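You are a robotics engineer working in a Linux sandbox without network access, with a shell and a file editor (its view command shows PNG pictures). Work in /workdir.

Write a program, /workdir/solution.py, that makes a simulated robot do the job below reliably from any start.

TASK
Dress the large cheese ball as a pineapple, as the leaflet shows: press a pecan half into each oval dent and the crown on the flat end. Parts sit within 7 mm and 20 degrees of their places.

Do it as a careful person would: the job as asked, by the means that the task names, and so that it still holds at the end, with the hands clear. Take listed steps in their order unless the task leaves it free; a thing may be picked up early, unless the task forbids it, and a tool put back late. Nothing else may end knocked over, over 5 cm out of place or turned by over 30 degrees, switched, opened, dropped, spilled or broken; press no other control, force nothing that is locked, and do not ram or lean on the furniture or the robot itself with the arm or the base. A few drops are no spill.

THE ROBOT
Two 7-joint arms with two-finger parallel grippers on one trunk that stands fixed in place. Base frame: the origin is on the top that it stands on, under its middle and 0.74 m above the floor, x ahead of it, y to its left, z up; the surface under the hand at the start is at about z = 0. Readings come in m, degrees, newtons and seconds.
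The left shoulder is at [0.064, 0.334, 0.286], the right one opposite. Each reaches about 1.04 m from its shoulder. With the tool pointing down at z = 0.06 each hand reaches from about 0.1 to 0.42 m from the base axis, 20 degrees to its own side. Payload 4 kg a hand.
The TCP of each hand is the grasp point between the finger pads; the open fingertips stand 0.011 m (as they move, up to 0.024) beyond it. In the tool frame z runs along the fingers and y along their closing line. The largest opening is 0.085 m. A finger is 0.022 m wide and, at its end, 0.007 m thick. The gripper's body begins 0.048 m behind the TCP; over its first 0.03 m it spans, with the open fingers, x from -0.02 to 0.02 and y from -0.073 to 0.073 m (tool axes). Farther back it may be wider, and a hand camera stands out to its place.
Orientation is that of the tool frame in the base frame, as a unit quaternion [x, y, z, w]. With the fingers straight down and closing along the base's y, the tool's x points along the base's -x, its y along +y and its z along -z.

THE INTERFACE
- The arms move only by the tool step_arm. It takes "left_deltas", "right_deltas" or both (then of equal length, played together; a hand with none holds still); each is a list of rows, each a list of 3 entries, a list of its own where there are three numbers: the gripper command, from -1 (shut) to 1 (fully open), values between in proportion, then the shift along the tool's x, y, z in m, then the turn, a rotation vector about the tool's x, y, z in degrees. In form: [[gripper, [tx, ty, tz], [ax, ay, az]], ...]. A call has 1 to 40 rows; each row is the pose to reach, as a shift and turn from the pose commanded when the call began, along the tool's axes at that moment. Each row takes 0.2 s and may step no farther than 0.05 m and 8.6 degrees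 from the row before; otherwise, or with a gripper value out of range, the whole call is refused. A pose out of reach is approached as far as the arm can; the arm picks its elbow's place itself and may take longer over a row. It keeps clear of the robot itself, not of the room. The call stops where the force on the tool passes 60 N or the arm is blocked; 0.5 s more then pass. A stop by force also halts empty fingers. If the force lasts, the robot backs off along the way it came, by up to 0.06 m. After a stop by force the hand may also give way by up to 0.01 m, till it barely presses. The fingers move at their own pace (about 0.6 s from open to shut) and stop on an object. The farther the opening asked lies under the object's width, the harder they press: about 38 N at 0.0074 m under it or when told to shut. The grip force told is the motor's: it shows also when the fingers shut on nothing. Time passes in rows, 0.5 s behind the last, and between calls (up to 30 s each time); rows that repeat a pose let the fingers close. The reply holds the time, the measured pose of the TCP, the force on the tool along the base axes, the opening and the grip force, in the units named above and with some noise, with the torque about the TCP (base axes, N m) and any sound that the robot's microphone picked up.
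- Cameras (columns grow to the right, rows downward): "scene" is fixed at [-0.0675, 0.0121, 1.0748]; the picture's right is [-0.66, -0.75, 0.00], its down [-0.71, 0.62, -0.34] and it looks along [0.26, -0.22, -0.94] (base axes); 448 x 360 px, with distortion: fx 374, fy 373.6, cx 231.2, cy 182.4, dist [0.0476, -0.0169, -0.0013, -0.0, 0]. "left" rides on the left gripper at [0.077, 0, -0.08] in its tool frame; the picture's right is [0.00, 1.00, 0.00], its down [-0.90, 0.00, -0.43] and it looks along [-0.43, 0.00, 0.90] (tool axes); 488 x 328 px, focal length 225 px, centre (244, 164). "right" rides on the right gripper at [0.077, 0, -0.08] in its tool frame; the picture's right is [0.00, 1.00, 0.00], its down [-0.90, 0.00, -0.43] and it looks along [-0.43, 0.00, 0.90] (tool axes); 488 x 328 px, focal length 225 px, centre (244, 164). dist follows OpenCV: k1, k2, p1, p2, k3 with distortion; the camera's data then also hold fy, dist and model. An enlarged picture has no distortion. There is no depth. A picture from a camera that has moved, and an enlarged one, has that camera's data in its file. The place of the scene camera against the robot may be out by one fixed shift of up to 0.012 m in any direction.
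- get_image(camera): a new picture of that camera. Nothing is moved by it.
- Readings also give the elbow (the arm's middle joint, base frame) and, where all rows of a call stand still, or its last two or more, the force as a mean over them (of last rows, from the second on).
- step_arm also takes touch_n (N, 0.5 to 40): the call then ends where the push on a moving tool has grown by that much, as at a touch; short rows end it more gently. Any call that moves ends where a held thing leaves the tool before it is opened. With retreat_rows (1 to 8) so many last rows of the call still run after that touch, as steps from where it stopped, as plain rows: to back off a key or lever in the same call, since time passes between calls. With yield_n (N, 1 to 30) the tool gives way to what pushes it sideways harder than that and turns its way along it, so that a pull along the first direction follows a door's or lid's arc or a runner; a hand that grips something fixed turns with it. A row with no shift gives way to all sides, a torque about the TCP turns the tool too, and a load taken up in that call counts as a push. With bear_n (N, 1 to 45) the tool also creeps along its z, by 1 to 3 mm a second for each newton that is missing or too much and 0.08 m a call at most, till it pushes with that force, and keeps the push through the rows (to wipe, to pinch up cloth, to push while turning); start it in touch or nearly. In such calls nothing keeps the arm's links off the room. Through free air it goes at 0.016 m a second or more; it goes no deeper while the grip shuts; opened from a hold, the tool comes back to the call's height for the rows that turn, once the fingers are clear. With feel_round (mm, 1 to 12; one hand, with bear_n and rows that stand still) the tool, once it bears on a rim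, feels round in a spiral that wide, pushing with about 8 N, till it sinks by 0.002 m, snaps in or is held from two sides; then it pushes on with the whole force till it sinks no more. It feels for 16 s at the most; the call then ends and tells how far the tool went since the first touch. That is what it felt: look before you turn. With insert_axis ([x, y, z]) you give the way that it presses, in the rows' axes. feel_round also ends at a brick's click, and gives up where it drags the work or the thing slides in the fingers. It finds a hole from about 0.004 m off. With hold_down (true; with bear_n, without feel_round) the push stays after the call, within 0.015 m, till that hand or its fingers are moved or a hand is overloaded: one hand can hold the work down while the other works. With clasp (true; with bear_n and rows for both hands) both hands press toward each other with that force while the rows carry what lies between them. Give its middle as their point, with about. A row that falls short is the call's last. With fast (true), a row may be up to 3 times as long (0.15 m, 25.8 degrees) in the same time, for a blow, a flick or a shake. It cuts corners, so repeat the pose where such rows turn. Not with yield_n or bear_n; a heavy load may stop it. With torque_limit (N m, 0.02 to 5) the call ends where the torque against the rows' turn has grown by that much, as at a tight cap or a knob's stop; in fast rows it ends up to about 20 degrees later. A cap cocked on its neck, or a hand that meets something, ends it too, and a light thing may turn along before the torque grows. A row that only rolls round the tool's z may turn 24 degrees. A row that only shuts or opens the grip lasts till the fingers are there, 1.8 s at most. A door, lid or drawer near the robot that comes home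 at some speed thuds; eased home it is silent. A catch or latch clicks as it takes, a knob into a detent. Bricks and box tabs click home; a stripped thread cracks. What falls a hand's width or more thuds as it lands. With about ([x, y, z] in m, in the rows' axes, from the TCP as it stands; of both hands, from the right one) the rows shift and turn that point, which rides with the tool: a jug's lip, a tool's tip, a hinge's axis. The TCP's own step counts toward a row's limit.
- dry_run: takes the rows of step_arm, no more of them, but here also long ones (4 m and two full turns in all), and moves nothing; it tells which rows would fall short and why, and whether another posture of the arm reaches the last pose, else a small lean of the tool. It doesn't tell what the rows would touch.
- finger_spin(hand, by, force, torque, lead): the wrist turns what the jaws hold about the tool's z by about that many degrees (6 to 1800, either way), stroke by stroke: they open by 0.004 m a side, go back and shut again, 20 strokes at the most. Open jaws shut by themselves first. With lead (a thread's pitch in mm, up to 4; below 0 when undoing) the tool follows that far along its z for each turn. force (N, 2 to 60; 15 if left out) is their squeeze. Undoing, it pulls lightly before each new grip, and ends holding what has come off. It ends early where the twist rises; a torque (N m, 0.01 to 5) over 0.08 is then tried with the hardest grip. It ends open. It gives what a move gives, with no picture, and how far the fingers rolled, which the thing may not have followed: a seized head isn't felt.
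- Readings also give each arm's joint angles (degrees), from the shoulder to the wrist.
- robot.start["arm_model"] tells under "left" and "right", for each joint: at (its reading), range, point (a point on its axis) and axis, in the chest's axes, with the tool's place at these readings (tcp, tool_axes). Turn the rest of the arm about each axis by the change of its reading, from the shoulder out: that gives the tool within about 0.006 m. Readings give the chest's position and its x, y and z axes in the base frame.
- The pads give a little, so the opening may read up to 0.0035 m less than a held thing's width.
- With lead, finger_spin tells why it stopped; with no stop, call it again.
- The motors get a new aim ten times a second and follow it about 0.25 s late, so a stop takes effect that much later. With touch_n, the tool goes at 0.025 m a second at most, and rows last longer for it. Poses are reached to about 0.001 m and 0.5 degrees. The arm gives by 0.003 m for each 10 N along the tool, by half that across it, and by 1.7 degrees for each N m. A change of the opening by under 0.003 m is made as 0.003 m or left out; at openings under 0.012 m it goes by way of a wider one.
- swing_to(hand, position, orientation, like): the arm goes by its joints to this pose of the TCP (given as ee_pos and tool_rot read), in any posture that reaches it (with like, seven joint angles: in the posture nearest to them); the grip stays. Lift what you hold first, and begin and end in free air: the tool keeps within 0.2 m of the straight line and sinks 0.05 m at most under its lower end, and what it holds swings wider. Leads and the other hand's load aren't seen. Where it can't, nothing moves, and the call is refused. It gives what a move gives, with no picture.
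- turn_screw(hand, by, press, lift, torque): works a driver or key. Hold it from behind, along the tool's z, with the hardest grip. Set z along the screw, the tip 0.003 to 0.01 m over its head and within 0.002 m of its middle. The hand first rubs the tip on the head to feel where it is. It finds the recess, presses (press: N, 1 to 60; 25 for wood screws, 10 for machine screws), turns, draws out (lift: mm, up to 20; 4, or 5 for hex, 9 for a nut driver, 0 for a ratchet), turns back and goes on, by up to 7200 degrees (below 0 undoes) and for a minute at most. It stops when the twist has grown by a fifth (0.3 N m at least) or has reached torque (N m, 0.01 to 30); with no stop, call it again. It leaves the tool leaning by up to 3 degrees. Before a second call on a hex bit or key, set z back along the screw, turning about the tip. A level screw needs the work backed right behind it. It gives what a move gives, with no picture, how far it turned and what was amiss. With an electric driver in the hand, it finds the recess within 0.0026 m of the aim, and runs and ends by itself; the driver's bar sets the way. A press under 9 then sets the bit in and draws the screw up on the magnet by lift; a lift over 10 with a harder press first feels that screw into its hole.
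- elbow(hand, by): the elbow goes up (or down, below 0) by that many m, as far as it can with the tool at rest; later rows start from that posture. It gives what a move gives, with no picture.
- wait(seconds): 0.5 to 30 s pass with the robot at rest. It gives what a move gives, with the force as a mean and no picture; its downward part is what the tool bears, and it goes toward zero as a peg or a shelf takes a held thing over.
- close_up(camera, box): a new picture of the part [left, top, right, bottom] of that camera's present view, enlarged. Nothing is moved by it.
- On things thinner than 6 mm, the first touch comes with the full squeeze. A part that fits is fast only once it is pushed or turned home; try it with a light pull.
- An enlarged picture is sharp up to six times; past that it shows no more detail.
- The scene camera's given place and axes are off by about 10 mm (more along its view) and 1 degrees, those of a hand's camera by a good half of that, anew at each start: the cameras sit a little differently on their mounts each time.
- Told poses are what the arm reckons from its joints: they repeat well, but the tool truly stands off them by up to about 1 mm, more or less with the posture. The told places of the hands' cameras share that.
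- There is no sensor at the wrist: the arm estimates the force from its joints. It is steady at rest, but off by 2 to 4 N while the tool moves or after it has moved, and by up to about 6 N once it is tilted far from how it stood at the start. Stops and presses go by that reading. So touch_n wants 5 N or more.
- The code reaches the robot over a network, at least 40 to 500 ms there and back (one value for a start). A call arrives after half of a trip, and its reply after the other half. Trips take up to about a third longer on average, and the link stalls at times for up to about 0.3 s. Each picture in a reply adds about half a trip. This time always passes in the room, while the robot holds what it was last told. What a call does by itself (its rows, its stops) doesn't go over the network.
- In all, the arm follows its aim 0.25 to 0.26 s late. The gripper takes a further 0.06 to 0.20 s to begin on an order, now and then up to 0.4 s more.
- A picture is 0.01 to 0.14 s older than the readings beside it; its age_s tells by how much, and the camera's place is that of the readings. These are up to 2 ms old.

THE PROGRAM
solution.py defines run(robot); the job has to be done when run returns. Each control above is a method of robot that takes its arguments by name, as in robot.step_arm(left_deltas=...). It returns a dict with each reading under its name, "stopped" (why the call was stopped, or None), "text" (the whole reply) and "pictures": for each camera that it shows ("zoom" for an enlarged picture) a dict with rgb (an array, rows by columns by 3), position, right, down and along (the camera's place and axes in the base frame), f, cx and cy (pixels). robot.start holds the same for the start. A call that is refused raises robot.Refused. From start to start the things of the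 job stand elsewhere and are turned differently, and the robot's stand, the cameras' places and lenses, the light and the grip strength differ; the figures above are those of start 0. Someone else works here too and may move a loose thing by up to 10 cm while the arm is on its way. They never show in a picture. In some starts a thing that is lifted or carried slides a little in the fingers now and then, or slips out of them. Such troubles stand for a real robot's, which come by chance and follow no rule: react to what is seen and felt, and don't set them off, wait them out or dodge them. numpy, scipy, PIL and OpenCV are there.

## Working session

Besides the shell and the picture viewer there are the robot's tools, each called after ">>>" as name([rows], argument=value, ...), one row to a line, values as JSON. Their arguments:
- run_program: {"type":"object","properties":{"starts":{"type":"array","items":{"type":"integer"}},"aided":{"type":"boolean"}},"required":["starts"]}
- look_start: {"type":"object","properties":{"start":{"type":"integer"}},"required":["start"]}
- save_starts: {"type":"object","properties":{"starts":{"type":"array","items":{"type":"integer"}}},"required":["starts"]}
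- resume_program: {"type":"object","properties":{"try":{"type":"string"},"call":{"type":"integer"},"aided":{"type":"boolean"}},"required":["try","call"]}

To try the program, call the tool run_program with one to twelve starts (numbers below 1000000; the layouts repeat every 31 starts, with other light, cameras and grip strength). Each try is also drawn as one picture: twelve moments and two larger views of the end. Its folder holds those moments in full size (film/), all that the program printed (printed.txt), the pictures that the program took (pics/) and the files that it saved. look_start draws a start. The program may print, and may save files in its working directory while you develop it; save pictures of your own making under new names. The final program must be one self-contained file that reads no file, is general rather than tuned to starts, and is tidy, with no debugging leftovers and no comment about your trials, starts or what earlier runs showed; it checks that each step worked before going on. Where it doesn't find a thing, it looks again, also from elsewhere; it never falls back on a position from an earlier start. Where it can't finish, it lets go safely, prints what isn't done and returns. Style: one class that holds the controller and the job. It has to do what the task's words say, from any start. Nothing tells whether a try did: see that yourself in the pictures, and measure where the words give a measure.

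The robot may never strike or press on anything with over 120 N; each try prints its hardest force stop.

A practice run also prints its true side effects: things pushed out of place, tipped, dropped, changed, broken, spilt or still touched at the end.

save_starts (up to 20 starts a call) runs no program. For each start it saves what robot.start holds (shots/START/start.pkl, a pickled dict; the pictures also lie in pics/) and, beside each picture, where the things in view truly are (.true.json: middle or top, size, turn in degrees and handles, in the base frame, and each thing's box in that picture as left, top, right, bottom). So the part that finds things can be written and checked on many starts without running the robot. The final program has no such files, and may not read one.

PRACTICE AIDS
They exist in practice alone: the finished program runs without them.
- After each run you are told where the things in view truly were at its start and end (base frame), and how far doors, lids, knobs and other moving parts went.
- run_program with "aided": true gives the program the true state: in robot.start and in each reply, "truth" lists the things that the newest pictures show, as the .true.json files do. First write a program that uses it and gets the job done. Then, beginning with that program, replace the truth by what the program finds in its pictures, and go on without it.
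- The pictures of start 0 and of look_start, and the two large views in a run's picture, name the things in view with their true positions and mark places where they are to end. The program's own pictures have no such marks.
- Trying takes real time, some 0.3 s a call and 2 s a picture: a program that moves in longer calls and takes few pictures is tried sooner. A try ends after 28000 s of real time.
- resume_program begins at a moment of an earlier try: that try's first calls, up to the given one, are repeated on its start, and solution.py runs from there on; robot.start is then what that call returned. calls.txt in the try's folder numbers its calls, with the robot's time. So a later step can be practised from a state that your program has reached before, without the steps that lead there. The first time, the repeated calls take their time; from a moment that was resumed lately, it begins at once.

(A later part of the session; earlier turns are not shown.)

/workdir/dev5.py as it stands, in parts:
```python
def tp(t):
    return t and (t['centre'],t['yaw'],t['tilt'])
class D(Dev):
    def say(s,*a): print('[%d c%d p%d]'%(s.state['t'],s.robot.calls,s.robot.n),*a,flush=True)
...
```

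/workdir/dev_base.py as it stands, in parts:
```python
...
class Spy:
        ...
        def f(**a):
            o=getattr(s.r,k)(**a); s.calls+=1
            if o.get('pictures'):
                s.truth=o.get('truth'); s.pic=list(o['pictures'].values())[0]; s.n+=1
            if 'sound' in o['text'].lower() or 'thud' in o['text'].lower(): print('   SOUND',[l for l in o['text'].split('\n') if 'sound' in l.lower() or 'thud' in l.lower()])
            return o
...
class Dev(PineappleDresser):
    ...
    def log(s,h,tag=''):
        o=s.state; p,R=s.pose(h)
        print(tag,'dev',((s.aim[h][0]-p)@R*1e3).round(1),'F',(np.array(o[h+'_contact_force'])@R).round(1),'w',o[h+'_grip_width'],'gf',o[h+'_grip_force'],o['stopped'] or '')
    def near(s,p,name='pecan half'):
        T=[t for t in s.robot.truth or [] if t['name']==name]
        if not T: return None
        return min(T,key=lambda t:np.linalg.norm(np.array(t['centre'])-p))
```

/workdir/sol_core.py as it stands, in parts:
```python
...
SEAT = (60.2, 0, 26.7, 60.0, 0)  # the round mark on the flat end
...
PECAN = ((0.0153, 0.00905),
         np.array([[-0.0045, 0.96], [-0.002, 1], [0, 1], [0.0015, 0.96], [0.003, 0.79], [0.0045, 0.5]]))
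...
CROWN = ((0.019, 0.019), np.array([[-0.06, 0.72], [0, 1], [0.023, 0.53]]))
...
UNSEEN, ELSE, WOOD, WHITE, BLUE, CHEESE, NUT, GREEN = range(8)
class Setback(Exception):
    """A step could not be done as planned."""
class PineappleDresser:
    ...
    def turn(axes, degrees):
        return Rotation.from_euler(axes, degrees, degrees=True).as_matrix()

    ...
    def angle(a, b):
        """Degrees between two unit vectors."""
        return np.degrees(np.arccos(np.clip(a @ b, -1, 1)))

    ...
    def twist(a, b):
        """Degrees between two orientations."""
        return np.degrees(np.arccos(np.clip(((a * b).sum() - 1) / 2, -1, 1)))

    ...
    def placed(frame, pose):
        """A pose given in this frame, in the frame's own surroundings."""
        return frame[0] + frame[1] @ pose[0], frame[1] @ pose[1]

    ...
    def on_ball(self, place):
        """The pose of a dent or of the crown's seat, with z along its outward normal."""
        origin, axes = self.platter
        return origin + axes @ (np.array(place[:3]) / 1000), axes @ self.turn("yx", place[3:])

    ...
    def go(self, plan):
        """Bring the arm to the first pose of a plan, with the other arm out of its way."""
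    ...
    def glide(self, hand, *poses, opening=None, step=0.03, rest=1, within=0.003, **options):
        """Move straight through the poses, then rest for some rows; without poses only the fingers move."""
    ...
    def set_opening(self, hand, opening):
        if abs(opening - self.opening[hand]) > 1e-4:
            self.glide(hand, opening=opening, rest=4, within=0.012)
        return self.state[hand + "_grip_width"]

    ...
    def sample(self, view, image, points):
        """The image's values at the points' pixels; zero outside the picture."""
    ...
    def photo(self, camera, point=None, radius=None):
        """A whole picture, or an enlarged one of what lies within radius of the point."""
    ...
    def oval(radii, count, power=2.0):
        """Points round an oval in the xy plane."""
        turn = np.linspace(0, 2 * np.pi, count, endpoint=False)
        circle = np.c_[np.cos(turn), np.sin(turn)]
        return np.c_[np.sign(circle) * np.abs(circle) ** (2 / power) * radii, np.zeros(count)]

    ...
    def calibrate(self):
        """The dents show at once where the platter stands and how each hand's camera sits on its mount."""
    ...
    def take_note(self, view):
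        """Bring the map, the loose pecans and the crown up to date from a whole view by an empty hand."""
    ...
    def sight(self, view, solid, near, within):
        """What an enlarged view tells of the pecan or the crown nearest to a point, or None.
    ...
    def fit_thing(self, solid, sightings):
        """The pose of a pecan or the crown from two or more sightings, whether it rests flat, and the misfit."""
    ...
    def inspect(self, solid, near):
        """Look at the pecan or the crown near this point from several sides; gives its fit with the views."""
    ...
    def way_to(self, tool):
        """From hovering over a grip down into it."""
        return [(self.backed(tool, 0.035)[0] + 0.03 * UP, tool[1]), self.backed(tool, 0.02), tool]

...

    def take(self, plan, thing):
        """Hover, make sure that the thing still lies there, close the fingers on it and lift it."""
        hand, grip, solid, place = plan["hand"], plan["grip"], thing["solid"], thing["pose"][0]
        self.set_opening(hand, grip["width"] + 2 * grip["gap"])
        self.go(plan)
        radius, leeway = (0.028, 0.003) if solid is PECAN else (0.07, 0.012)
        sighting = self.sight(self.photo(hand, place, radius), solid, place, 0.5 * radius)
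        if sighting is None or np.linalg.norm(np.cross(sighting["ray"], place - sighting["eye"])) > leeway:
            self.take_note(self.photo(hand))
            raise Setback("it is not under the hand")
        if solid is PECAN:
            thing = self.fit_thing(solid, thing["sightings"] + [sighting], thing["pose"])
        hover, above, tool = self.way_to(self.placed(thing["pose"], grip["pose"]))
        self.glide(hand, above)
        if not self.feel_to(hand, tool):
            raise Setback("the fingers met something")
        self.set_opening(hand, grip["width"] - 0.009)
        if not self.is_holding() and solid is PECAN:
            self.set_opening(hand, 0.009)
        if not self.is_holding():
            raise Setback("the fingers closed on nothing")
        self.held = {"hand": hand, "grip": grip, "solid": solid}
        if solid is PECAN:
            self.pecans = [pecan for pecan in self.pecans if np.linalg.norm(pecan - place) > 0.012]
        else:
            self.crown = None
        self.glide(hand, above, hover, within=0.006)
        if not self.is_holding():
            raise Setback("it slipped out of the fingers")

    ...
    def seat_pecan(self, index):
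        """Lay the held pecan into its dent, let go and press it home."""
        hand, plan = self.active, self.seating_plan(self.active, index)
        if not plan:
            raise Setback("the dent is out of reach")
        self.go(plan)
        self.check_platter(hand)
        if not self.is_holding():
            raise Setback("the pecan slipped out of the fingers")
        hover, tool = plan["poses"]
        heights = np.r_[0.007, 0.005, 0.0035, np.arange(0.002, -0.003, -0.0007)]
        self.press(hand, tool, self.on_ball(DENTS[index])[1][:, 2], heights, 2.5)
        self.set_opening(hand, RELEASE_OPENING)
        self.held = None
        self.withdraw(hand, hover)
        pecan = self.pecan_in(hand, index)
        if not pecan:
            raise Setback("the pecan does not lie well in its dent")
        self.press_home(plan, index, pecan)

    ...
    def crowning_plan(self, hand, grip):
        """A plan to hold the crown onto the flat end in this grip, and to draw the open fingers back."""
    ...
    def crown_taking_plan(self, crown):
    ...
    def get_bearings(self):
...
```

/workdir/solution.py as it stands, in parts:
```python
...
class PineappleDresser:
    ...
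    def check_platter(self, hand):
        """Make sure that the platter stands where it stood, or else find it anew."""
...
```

```bash
cd /workdir && cat mk.sh dev_base.py dev5.py; cat off.py tools.py
```

```text
#!/bin/bash
cd /workdir; cat src/[0-8]*.py > sol_core.py; cat sol_core.py dev_base.py $1 > solution.py; python3 -c "import ast;ast.parse(open('solution.py').read())"

import pickle, time, traceback
np.set_printoptions(suppress=True,precision=4,linewidth=160)
class Spy:
    def __init__(s,r): s.r=r; s.start=r.start; s.Refused=r.Refused; s.n=0; s.truth=r.start.get('truth'); s.pic=None; s.calls=0
    def __getattr__(s,k):
        def f(**a):
            o=getattr(s.r,k)(**a); s.calls+=1
            if o.get('pictures'):
                s.truth=o.get('truth'); s.pic=list(o['pictures'].values())[0]; s.n+=1
            if 'sound' in o['text'].lower() or 'thud' in o['text'].lower(): print('   SOUND',[l for l in o['text'].split('\n') if 'sound' in l.lower() or 'thud' in l.lower()])
            return o
        return f
class Dev(PineappleDresser):
    keep=True
    def __init__(s,robot): super().__init__(Spy(robot))
    def photo(s,camera,point=None,radius=None):
        v=super().photo(camera,point,radius); v['n']=s.robot.n; v['truth']=s.robot.truth
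        if s.keep:
            p=dict(s.robot.pic); p['rgb']=cv2.imencode('.png',p['rgb'])[1]
            pickle.dump(dict(pic=p,camera=camera,point=point,radius=radius,truth=s.robot.truth,mount=dict(s.mount_error),platter=s.platter,leaflet=s.leaflet,filled=set(s.filled),wood=dict(s.wood),state={k:v for k,v in s.state.items() if k not in('pictures','truth','text','arm_model')},call=s.robot.calls),open('v%03d.pkl'%s.robot.n,'wb'))
        return v
    def swing(s,h,pose,q):
        q0=s.joints(h)
        try: super().swing(h,pose,q)
        finally:
            dq=np.degrees(s.joints(h)-q)
            if np.abs(dq).max()>15: print('  SWING DEVIATES call',s.robot.calls,h,'from',np.degrees(q0).round(1),'like',np.degrees(q).round(1),'got',np.degrees(s.joints(h)).round(1),pose[0])
    def log(s,h,tag=''):
        o=s.state; p,R=s.pose(h)
        print(tag,'dev',((s.aim[h][0]-p)@R*1e3).round(1),'F',(np.array(o[h+'_contact_force'])@R).round(1),'w',o[h+'_grip_width'],'gf',o[h+'_grip_force'],o['stopped'] or '')
    def near(s,p,name='pecan half'):
        T=[t for t in s.robot.truth or [] if t['name']==name]
        if not T: return None
        return min(T,key=lambda t:np.linalg.norm(np.array(t['centre'])-p))
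def tp(t):
    return t and (t['centre'],t['yaw'],t['tilt'])
class D(Dev):
    def say(s,*a): print('[%d c%d p%d]'%(s.state['t'],s.robot.calls,s.robot.n),*a,flush=True)
    def fit_rims(s,traced,hands=()):
        m=super().fit_rims(traced,hands); s.say('fit',[len(r[0]) for v,r in traced],round(m,2),s.place_of(s.platter),*[(h,(s.mount_error[h][:3]*1e3).round(1),np.degrees(s.mount_error[h][3:]).round(2)) for h in hands], tp(s.near(s.platter[0],'large cheese ball'))); return m
    def inspect(s,solid,near):
        s.say('inspect','pecan' if solid is PECAN else 'crown',near.round(3),'hints',len(s.pecans))
        t=super().inspect(solid,near); p,R=t['pose']
        s.say('   ->',p.round(4),'yaw %.0f tilt %.0f'%(s.heading(R[:,0 if solid is PECAN else 2]),s.angle(R[:,2],UP)),'flat',t['flat'],'mis %.2f'%t['misfit'],np.round([x['grooves'] for x in t['sightings']],3),'true',tp(s.near(p,'pecan half' if solid is PECAN else 'pineapple crown')))
        return t
    def look_further(s,d=.36):
        r=super().look_further(d); s.say('look_further',r,len(s.pecans)); return r
    def take(s,plan,thing):
        g=plan['grip']; R=plan['poses'][-1][1]
        s.say('take',plan['hand'],'cost %.1f gap %.4f w %.4f tilt %.0f'%(g['cost'],g['gap'],g['width'],s.angle(-R[:,2],UP)),'clear %.3f'%plan['gap'],g.get('slant',''))
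        super().take(plan,thing); s.log(plan['hand'],'    lifted')
    def put_down(s,*a):
        s.say('put_down'); super().put_down(*a); s.say('   at',s.aim[s.active][0])
    def press(s,hand,pose,normal,heights,force):
        pushes=[]; out=[]; r=False
        for height in heights:
            s.glide(hand,(pose[0]+height*normal,pose[1]),rest=3,within=.012)
            pushes.append(normal@s.state[hand+'_contact_force']); out.append('%.1f:%.1f'%(1e3*(s.pose(hand)[0]-pose[0])@normal,pushes[-1]-pushes[0]))
            if pushes[-1]-pushes[0]>force: r=True; break
        s.say('   press',hand,r,'lean %.0f'%s.angle(-pose[1][:,2],normal),'F0 %.1f'%pushes[0],' '.join(out)); return r
    def fit_solid(s,solid,sightings,first,floor=None,flat=False):
        r=super().fit_solid(solid,sightings,first,floor,flat); s.lastfit=r,sightings; return r
    def pecan_in(s,hand,index):
        s.lastfit=None; r=super().pecan_in(hand,index); c,R=s.backed(s.on_ball(DENTS[index]),-.0045); msg=''
        if s.lastfit:
            (p,A),m=s.lastfit[0]; msg='err %s yaw %.0f mis %.2f gr %.3f'%(((p-c)@R*1e3).round(1),s.heading(R.T@A[:,0]),m,s.lastfit[1][0]['grooves'])
        t=s.near(c); b=s.near(c,'large cheese ball')
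        if t and b:
            keep=s.platter; s.platter=(np.r_[b['centre'][:2],0],s.turn('z',b['yaw'])); c2,R2=s.backed(s.on_ball(DENTS[index]),-.0045); s.platter=keep
            msg+=' TRUE err %s yaw %.0f tilt %.0f'%(((t['centre']-c2)@R2*1e3).round(0),(t['yaw']-s.heading(R2[:,0])+90)%180-90,t['tilt']-s.angle(R2[:,2],UP))
        s.say('   in',index,bool(r),msg); return r
    def match_platter(s,view,reach):
        b=s.place_of(s.platter); r=super().match_platter(view,reach); d=s.place_of(s.platter)-b
        s.say('   match',r,(d*[1e3,1e3,1]).round(1)); return r
    def fill_dent(s,i): s.say('=== dent',i); super().fill_dent(i)
    def park(s,h,w=None): s.say('park',h); super().park(h,w)
    def recover(s): s.log(s.active,'recover'); super().recover()
def run(robot):
    t0=time.time(); d=D(robot)
    try: d.dress()
    except Exception: traceback.print_exc(file=__import__('sys').stdout)
    d.say('end real',time.time()-t0,'cpu',time.process_time())
from tools import *
import subprocess; subprocess.run('cat src/[0-8]*.py > sol_core.py',shell=True,cwd='/workdir')
from sol_core import *
np.set_printoptions(suppress=True,precision=3,linewidth=170)
class Fake:
    def __init__(s,o): s.start=o
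def mk(s):
    d=PineappleDresser(Fake(load(s))); return d
def tleaf(d,s):
    lf=[t for t in truth(s) if t['name']=='leaflet']
    if not lf: return None
    lf=lf[0]; Rl=d.turn('z',lf['yaw']+90); return (np.r_[lf['centre'][:2],0]-Rl[:,0]*.0925,Rl)
def tplat(d,s):
    b=[t for t in truth(s) if t['name']=='large cheese ball']
    return (np.r_[b[0]['centre'][:2],0],d.turn('z',b[0]['yaw'])) if b else None
def restore(run,n,d=None):
    o=vp(run,n); s=int(run.split('start')[1])%31; d=d or mk(s)
    d.wood=o['wood']; d.mount_error=o['mount']; d.platter=o['platter']; d.leaflet=o['leaflet']; d.filled=o['filled']; d.state=o['state']
    v=d.as_view(o['camera'],o['pic']); return d,v,o
import pickle, json, numpy as np, cv2
def load(s): return pickle.load(open(f'/workdir/shots/{s}/start.pkl','rb'))
def truth(s):
    out=[]
    for c in ('scene','left','right'):
        for t in json.load(open(f'/workdir/shots/{s}/pics/000_{c}.true.json'))['things']:
            if not any(o['name']==t['name'] and o['centre']==t['centre'] for o in out): out.append(t)
    return out
def save(name,rgb): cv2.imwrite(name,cv2.cvtColor(rgb,cv2.COLOR_RGB2BGR))
def sheet(ims,cols):
    h=max(i.shape[0] for i in ims); w=max(i.shape[1] for i in ims)
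    rows=(len(ims)+cols-1)//cols
    o=np.zeros((rows*h,cols*w,3),np.uint8)
    for k,i in enumerate(ims): o[k//cols*h:k//cols*h+i.shape[0],k%cols*w:k%cols*w+i.shape[1]]=i
    return o
import os,glob
def rd(run,n):
    d=glob.glob(f'/workdir/runs/{run:03d}_*')[0] if isinstance(run,int) else run
    return pickle.load(open(f'{d}/{n}.pkl','rb'))[0]
def show(run,names,cols=3,out='v/a.png',scale=1):
    ims=[]
    for n in names:
        try: im=rd(run,n)['rgb'].copy()
        except FileNotFoundError: continue
        if scale!=1: im=cv2.resize(im,None,fx=scale,fy=scale,interpolation=cv2.INTER_CUBIC)
        cv2.putText(im,n,(5,20),0,0.6,(255,0,0),2); ims.append(im)
    save(out,sheet(ims,cols))
class Plot:
    def __init__(s,xr,yr,w=800,h=800,step=(.1,.1)):
        s.xr,s.yr,s.w,s.h=xr,yr,w,h; s.im=np.full((h,w,3),255,np.uint8)
        for x in np.arange(np.ceil(xr[0]/step[0])*step[0],xr[1],step[0]):
            u=s.px(x,0)[0]; cv2.line(s.im,(u,0),(u,h),(225,225,225)); cv2.putText(s.im,'%g'%round(x,3),(u-10,h-4),0,.35,(0,0,0))
        for y in np.arange(np.ceil(yr[0]/step[1])*step[1],yr[1],step[1]):
            v=s.px(0,y)[1]; cv2.line(s.im,(0,v),(w,v),(225,225,225)); cv2.putText(s.im,'%g'%round(y,3),(2,v),0,.35,(0,0,0))
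    def px(s,x,y): return int((x-s.xr[0])/(s.xr[1]-s.xr[0])*s.w),int((s.yr[1]-y)/(s.yr[1]-s.yr[0])*s.h)
    def dot(s,x,y,c,r=2): cv2.circle(s.im,s.px(x,y),r,c,-1)
    def line(s,xs,ys,c): cv2.polylines(s.im,[np.array([s.px(x,y) for x,y in zip(xs,ys)])],False,c,1)
def vp(run,n):
    d=glob.glob(f'/workdir/runs/{run}')[0]; o=pickle.load(open(f'{d}/v{n:03d}.pkl','rb'))
    o['pic']['rgb']=cv2.imdecode(o['pic']['rgb'],1); return o
def vshow(run,ns,cols=4,out='v/a.png',scale=1):
    ims=[]
    for n in ns:
        try: im=vp(run,n)['pic']['rgb'].copy()
        except FileNotFoundError: continue
        if scale!=1: im=cv2.resize(im,None,fx=scale,fy=scale,interpolation=cv2.INTER_AREA)
        cv2.putText(im,str(n),(5,20),0,0.6,(255,0,0),2); ims.append(im)
    save(out,sheet(ims,cols))
```

```bash
cd /workdir && ls runs | tail -60 | tr '\n' ' '; grep -l -i crown runs/*/printed.txt | tr '\n' ' '; cat dev_exp.py | head -80
```

```text
002_start1 004_start0 005_start0 006_start0 007_start0 008_start0 009_start0 010_start0 011_start0 012_start0 013_start0 014_start0 015_start0 016_start0 017_start0 018_start0 019_start0 020_start0 021_start0 022_start0 023_start0 024_start0 025_start0 026_start0 027_start0 028_start0 029_start0 030_start0 031_start0 032_start0 033_start0 034_start0 035_start0 036_start0 037_start13 037_start2 037_start7 038_start13 039_start13 040_start13 041_start0 042_start13 043_start0 043_start5 044_start0 044_start1 044_start2 044_start7 runs/004_start0/printed.txt runs/012_start0/printed.txt runs/037_start13/printed.txt runs/037_start2/printed.txt runs/037_start7/printed.txt runs/044_start0/printed.txt runs/044_start1/printed.txt runs/044_start7/printed.txt def things(o,name): return [t for t in o['truth'] if t['name']==name]
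def setup(robot,di,zt=.003):
    d=Dev(robot); o=robot.start
    lf=things(o,'leaflet')[0]; Rl=d.turn('z',lf['yaw']+90); d.leaflet=(np.r_[lf['centre'][:2],0]-Rl[:,0]*.0925,Rl)
    b=things(o,'large cheese ball'); d.platter=(np.r_[b[0]['centre'][:2],0],d.turn('z',b[0]['yaw']))
    cr=things(o,'pineapple crown')
    if cr: d.crown_axis=(np.r_[cr[0]['centre'][:2],.02],np.r_[cr[0]['centre'][:2],.075])
    for t in [t for t in things(o,'pecan half') if t['tilt']==0]:
        pc=np.array(t['centre'])-[0,0,.0048]; yaw=t['yaw']
        c,Rd=d.on_ball(DENTS[di]); n=Rd[:,2]; opts=[]
        for h in HANDS:
          for f in (0,180):
            R=d.turn('z',yaw+f)@DOWN; a=d.plan(h,[(pc+[0,0,.1],R),(pc+[0,0,.024+zt],R)],.034)
            for g in (0,180):
              R2=Rd@d.turn('z',g)@DOWN; b=a and d.plan(h,[(c+n*.08,R2),(c+n*.024,R2)],.018,a['q'])
              if a and b: opts.append(dict(a,cost=a['cost']+b['cost'],R2=R2))
        pl=d.cheapest(opts)
        if not pl: continue
        h=pl['hand']; R=pl['R2']; d.set_opening(h,.034); d.go(pl)
        d.glide(h,pl['poses'][1]); d.set_opening(h,.009); d.glide(h,pl['poses'][0])
        if d.state[h+'_grip_width']<.012: continue
        try: d.go(d.plan(h,[(c+n*.08,R),(c+n*.024,R)]))
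        except Setback as e: print(e); continue
        return d,h,c,n,R
```

```bash
cd /workdir && for s in 0 2 7; do echo == $s; grep -n -A12 "inspect crown" runs/044_start$s/printed.txt | cut -c1-260 | head -70; done
```

```text
== 0
236:[736 c470 p179] inspect crown [ 0.477 -0.508  0.06 ] hints 10
237-[748 c476 p182]    -> [ 0.4978 -0.4974  0.0677] yaw 76 tilt 0 flat True mis 2.20 [0.132 0.148] true ([0.498, -0.497, 0.05], 180.0, 0)
238-[748 c476 p182] take right cost 0.0 gap 0.0120 w 0.0540 tilt 30 clear 0.013 30
239-Setback: it is not under the hand.
240-recover dev [-0.6 -0.2 -0.9] F [ 1.7 -1.2 -0.8] w 0.0781 gf 0.1 
241-[756 c482 p184] === dent 1
242-[756 c482 p184] inspect pecan [ 0.134 -0.411  0.008] hints 10
243-[779 c492 p188]    -> [ 0.1266 -0.4066  0.005 ] yaw 52 tilt 0 flat True mis 0.54 [0.135 0.136 0.095] true ([0.127, -0.407, 0.005], -128.0, 0)
244-[779 c492 p188] === dent 1
245-[779 c492 p188] inspect pecan [ 0.337 -0.457  0.008] hints 10
246-[793 c500 p191]    -> [ 0.3371 -0.4587  0.013 ] yaw -158 tilt 0 flat True mis 0.48 [0.103 0.066] true ([0.337, -0.458, 0.013], 23.0, 0)
247-[793 c500 p191] take right cost 0.0 gap 0.0060 w 0.0181 tilt 0 clear 0.060 
248-    lifted dev [0.3 0.1 0.2] F [-0.6 -2.3  1.6] w 0.0151 gf 20.5 
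--
453:[1764 c1050 p352] inspect crown [ 0.5   -0.507  0.06 ] hints 8
454-[1771 c1055 p355]    -> [ 0.4985 -0.5012  0.0605] yaw 146 tilt 1 flat True mis 2.01 [0.128 0.134] true ([0.498, -0.497, 0.05], 180.0, 0)
455-[1771 c1055 p355] take right cost 0.0 gap 0.0120 w 0.0540 tilt 30 clear 0.013 30
456-Setback: it is not under the hand.
457-recover dev [0.4 0.  0.3] F [ 1.1 -1.   1.3] w 0.0785 gf 0.0 
458-[1779 c1061 p357] === dent 4
459-[1779 c1061 p357] look_further False 8
460-[1779 c1061 p357] inspect pecan [ 0.202 -0.531  0.008] hints 8
461-[1786 c1066 p360]    -> [ 0.1883 -0.5361  0.0044] yaw -35 tilt 0 flat True mis 0.30 [0.11  0.123] true ([0.188, -0.536, 0.005], -35.0, 0)
462-[1786 c1066 p360] take right cost 1.0 gap 0.0060 w 0.0181 tilt 15 clear 0.060 
463-    lifted dev [0.5 0.1 0.1] F [-1.4 -0.7  0.1] w 0.014 gf 21.3 
464-[1800 c1073 p361] put_down
465-[1814 c1081 p361]    at [ 0.58   -0.529   0.0921]
--
1066:[4024 c2413 p799] inspect crown [ 0.499 -0.501  0.06 ] hints 7
1067-[4030 c2418 p802]    -> [ 0.4988 -0.4984  0.06  ] yaw 87 tilt 0 flat True mis 1.93 [0.097 0.126] true ([0.498, -0.497, 0.05], 180.0, 0)
1068-[4030 c2418 p802] take right cost 0.0 gap 0.0120 w 0.0540 tilt 30 clear 0.013 30
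1069-    lifted dev [0.  0.1 0.2] F [-0.3 -0.8  1.1] w 0.0536 gf 32.8 
1070-[4043 c2425 p803] put_down
1071-[4066 c2432 p803]    at [0.1556 0.1119 0.1213]
1072-[4066 c2432 p803] === dent 11
1073-[4066 c2432 p803] look_further False 7
1074-[4066 c2432 p803] inspect pecan [ 0.14  -0.04   0.008] hints 7
1075-[4077 c2440 p807]    -> [ 0.1411 -0.0401  0.005 ] yaw -0 tilt 2 flat False mis 0.49 [0.174 0.146 0.14 ] true ([0.14, -0.04, 0.005], 0.0, 0)
1076-[4077 c2440 p807] take right cost 0.0 gap 0.0060 w 0.0181 tilt 2 clear 0.008 
1077-    lifted dev [-0.6 -0.4  0.7] F [ 0.3 -1.1  0.6] w 0.014 gf 21.9 
1078-[4092 c2448 p808] put_down
--
4387:[21656 c10743 p3411] inspect crown [0.135 0.118 0.06 ] hints 6
4388-[21670 c10751 p3415]    -> [0.1415 0.1212 0.0591] yaw 74 tilt 0 flat True mis 1.87 [0.106 0.127 0.112] true ([0.14, 0.121, 0.05], 89.0, 0)
4389-[21670 c10751 p3415] take right cost 0.0 gap 0.0120 w 0.0540 tilt 45 clear 0.013 45
4390-Setback: it is not under the hand.
4391-recover dev [-0.4 -0.5 -0.3] F [-4.6 -0.7  0.6] w 0.0781 gf 0.1 
4392:[21678 c10757 p3417] inspect crown [0.142 0.121 0.059] hints 4
4393-[21688 c10763 p3420]    -> [0.1416 0.1197 0.0601] yaw -133 tilt 1 flat True mis 1.92 [0.106 0.138] true ([0.14, 0.121, 0.05], 89.0, 0)
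4394-[21688 c10763 p3420] take right cost 0.0 gap 0.0120 w 0.0540 tilt 45 clear 0.013 45
4395-Setback: it is not under the hand.
4396-recover dev [ 0.4  0.  -0.4] F [-4.3 -1.2 -0. ] w 0.0781 gf 0.1 
4397:[21693 c10768 p3422] inspect crown [0.142 0.12  0.06 ] hints 4
4398-[21699 c10773 p3425]    -> [0.14   0.1195 0.0603] yaw 5 tilt 1 flat True mis 2.21 [0.149 0.144] true ([0.14, 0.121, 0.05], 89.0, 0)
4399-[21699 c10773 p3425] take right cost 0.0 gap 0.0120 w 0.0540 tilt 31 clear 0.013 30
4400-    lifted dev [ 0.2 -0.1  0.5] F [-0.5 -2.4  1.4] w 0.0533 gf 29.7 
4401-[21738 c10795 p3426]    press right True lean 30 F0 1.7 10.3:0.0 7.2:-1.6 4.4:0.4 2.5:-0.7 2.5:-0.8 0.9:-1.4 0.2:0.1 -0.3:0.6 -0.5:3.6 -0.5:4.9 -0.6:4.9 -0.6:8.8
4402:[21742 c10797 p3426] inspect crown [ 0.366 -0.333  0.057] hints 4
4403-[21754 c10804 p3430]    -> [ 0.3463 -0.3476  0.0401] yaw -95 tilt 92 flat False mis 3.04 [0.099 0.048 0.102] true ([0.343, -0.34, 0.036], 173.0, 97)
4404-[21754 c10804 p3430] take right cost 0.0 gap 0.0120 w 0.0540 tilt 48 clear 0.013 45
4405-Setback: it is not under the hand.
4406-recover dev [-0.8 -0.3  0.2] F [ 3.1 -4.2 -2. ] w 0.0788 gf 0.2 
4407:[21767 c10813 p3433] inspect crown [ 0.346 -0.348  0.04 ] hints 6
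4408-[21782 c10821 p3437]    -> [ 0.3473 -0.3438  0.0413] yaw -95 tilt 85 flat False mis 3.02 [0.09  0.156 0.097] true ([0.343, -0.34, 0.036], 173.0, 97)
4409-[21782 c10821 p3437] take right cost 0.0 gap 0.0120 w 0.0540 tilt 40 clear 0.013 45
4410-Setback: it is not under the hand.
4411-recover dev [ 0.3  0.1 -0.2] F [ 3.1 -2.  -1.6] w 0.0788 gf 0.0 
4412:[21792 c10828 p3440] inspect crown [ 0.347 -0.344  0.041] hints 6
4413-[21805 c10836 p3444]    -> [ 0.3472 -0.344   0.0391] yaw -95 tilt 87 flat False mis 3.37 [0.09  0.161 0.098] true ([0.343, -0.34, 0.036], 173.0, 97)
4414-[21805 c10836 p3444] take right cost 0.0 gap 0.0120 w 0.0540 tilt 42 clear 0.013 45
== 2
== 7
3353:[16740 c7989 p2326] inspect crown [ 0.445 -0.566  0.06 ] hints 1
3354-[16750 c7995 p2329]    -> [ 0.446  -0.5643  0.0605] yaw 11 tilt 1 flat True mis 1.76 [0.095 0.141] true ([0.446, -0.564, 0.05], -98.0, 0)
3355-[16750 c7995 p2329] take right cost 0.0 gap 0.0120 w 0.0540 tilt 30 clear 0.013 30
3356-    lifted dev [-0.2  0.   0.2] F [-2.   1.6 -0.1] w 0.0531 gf 19.9 
3357-[16790 c8017 p2330]    press right True lean 30 F0 0.1 9.6:0.0 7.1:0.8 4.1:1.0 3.1:0.7 1.7:1.6 1.6:1.7 0.2:1.1 -0.8:2.0 -0.8:6.0 -0.8:7.9 -1.0:11.6
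3358:[16794 c8019 p2330] inspect crown [ 0.344 -0.275  0.057] hints 2
3359-[16803 c8026 p2334]    -> [ 0.3453 -0.2693  0.0532] yaw -88 tilt 57 flat False mis 1.71 [0.162 0.122 0.085] true ([0.344, -0.264, 0.051], -158.0, 60)
3360-[16803 c8026 p2334] park right
3361-Not done: no pecan sits in dents [11, 12, 13, 14].
3362-[16809 c8028 p2334] end real 21302.328474521637 cpu 1151.068683619
```

```bash
cd /workdir && cat runs/012_start0/printed.txt | cut -c1-220 | head -90; for r in 037_start13 037_start2 037_start7; do echo == $r; grep -n -i -A14 crown runs/$r/printed.txt | cut -c1-220 | head -50; done; ls runs/012_start0
```

```text
['stopped', 'text', 't', 'left_ee_pos', 'left_tool_rot', 'left_contact_force', 'left_torque', 'left_grip_width', 'left_grip_force', 'left_joint angles', 'left_elbow', 'right_ee_pos', 'right_tool_rot', 'right_contact_forc
Traceback (most recent call last):
  File "solution.py", line 4, in run
    o=robot.get_image(camera=c); print([(t['centre'],t['tilt']) for t in o['truth'] if 'crown' in t['name']], o['right_ee_pos'], o['right_joint angles'])
                                                                                                              ~^^^^^^^^^^^^^^^^
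KeyError: 'right_ee_pos'
== 037_start13
20:54 right pineapple crown [ 0.679 -0.164  0.05 ] 0 196 210
21:56 right pineapple crown [ 0.679 -0.164  0.05 ] 0 199 214
22:58 right pineapple crown [ 0.679 -0.164  0.05 ] 0 205 221
== 037_start2
19:48 right pineapple crown [ 0.616 -0.377  0.05 ] 0 150 158
20:50 right pineapple crown [ 0.616 -0.377  0.05 ] 0 155 163
21:52 right pineapple crown [ 0.616 -0.377  0.05 ] 0 167 173
== 037_start7
19:46 right pineapple crown [ 0.446 -0.564  0.05 ] 0 149 161
20:48 right pineapple crown [ 0.446 -0.564  0.05 ] 0 155 166
21:50 right pineapple crown [ 0.446 -0.564  0.05 ] 0 165 175
calls.txt
film
film.png
pics
printed.txt
solution.py
```

View /workdir/start0/pics/000_scene.png

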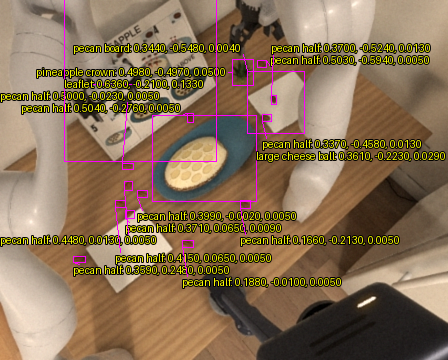

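```bash
cd /workdir && python3 - <<'E'
import re
p='src/40_handling.py'; s=open(p).read()
old=s[s.index("        radius, leeway = (0.028, 0.003)"):s.index("        hover, above, tool = self.way_to(self.placed(thing")]
new='''        thing = self.confirm(hand, thing)
'''
s=s.replace(old,new)
s=s.replace('''    def take(self, plan, thing):''','''    def confirm(self, hand, thing):
        """Make sure from hovering that the thing still lies there; gives it, measured more closely."""
        place = thing["pose"][0]
        if thing["solid"] is PECAN:
            sighting = self.sight(self.photo(hand, place, 0.028), PECAN, place, 0.014)
            if sighting and np.linalg.norm(np.cross(sighting["ray"], place - sighting["eye"])) < 0.003:
                better = self.fit_thing(PECAN, thing["sightings"] + [sighting])
                flipped = self.turn("z", 180 * (better["pose"][1][:, 0] @ thing["pose"][1][:, 0] < 0))
                pose = better["pose"][0], better["pose"][1] @ flipped
                if self.twist(pose[1], thing["pose"][1]) < 15:
                    return dict(thing, pose=pose)
        view = self.photo(hand)
        if thing["solid"] is CROWN:
            core = place + self.oval(0.012, 12) @ view["axes"].T
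            if (self.sample(view, view["kinds"], core) == GREEN).mean() > 0.7:
                return thing
        self.take_note(view)
        raise Setback("it is not under the hand")

    def take(self, plan, thing):''')
open(p,'w').write(s)
p='src/50_job.py'; s=open(p).read()
s=s.replace("        self.check_platter(hand)\n","")
open(p,'w').write(s)
E
cat > dev6.py <<'E'
exec_dev5 = None
class X(D):
    def tru(s,h):
        s.robot.get_image(camera=h); c=s.near(s.platter[0],'pineapple crown'); b=s.near(s.platter[0],'large cheese ball')
        if not c: s.robot.get_image(camera='scene'); c=s.near(s.platter[0],'pineapple crown'); b=s.near(s.platter[0],'large cheese ball')
        if not c: return None,None,None
        seat=s.on_ball(SEAT); return ((np.array(c['centre'])-seat[0])@seat[1]*1e3).round(0),c['tilt'],tp(b)
    def steps(s,h,tool,seat,heights,force=99):
        n=seat[1][:,2]; out=[]; F0=None
        for z in heights:
            s.glide(h,(tool[0]+z*n,tool[1]),rest=3,within=.015)
            F=np.array(s.state[h+'_contact_force'])@seat[1]
            if s.F0 is None: s.F0=F
            F=F-s.F0; out.append('%.1f/%.1f(%.1f,%.1f,%.1f)'%(1e3*z,1e3*(s.pose(h)[0]-tool[0])@n,*F))
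            if F[2]>force: break
        print('      ',' '.join(out),flush=True); return z
def run(robot):
    d=X(robot); d.keep=False
    try:
        d.get_bearings(); d.calibrate()
        crown=d.inspect(CROWN,d.crown[0]); d.crown=crown['pose']
        plan=d.crown_taking_plan(crown); h=plan['hand']; d.take(plan,crown); grip=plan['grip']
        plan=d.crowning_plan(h,grip); d.go(plan); _,before,tool,clear=plan['poses']; seat=d.on_ball(SEAT)
        d.glide(h,before); d.say('hover',d.tru(h),'lean',d.angle(-tool[1][:,2],seat[1][:,2]))
        for F in (3,6,9):
            d.F0=None; d.say('press',F)
            z=d.steps(h,tool,seat,np.r_[.006,np.arange(.003,-.0091,-.001)],F); d.say('  at',d.tru(h))
            d.steps(h,tool,seat,np.arange(z+.001,.0061,.001)); d.glide(h,before); d.say('  back',d.tru(h))
        for F in (11,9,7,5,4,3,2):
            d.F0=None; d.say('press+release',F)
            z=d.steps(h,tool,seat,np.r_[.006,np.arange(.003,-.0091,-.001)],F); d.say('  at',d.tru(h))
            d.set_opening(h,.066); d.state=d.robot.wait(seconds=1); t=d.tru(h); d.say('  released',t)
            if t[0] is None or abs(t[1]-60)>10 or abs(t[0][0])>8: break
            d.glide(h,tool,rest=3,within=.01); d.say('  centred',d.tru(h))
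            d.set_opening(h,.045); d.log(h,'  regrip'); d.steps(h,tool,seat,np.arange(.001,.0061,.001)); d.glide(h,before); d.say('  back',d.tru(h))
    except Exception: traceback.print_exc(file=__import__('sys').stdout)
E
python3 - <<'E'
s=open('/workdir/dev5.py').read(); i=s.index('def run(robot)')
open('/workdir/dev_log.py','w').write(s[:i]); open('/workdir/dev5.py','w').write(s[i:])
E
cat > mk.sh <<'E'
#!/bin/bash
cd /workdir; cat src/[0-8]*.py > sol_core.py; cat sol_core.py dev_base.py dev_log.py $1 > solution.py; python3 -c "import ast;ast.parse(open('solution.py').read())"
E
./mk.sh dev6.py
```

```text
(no output)
```

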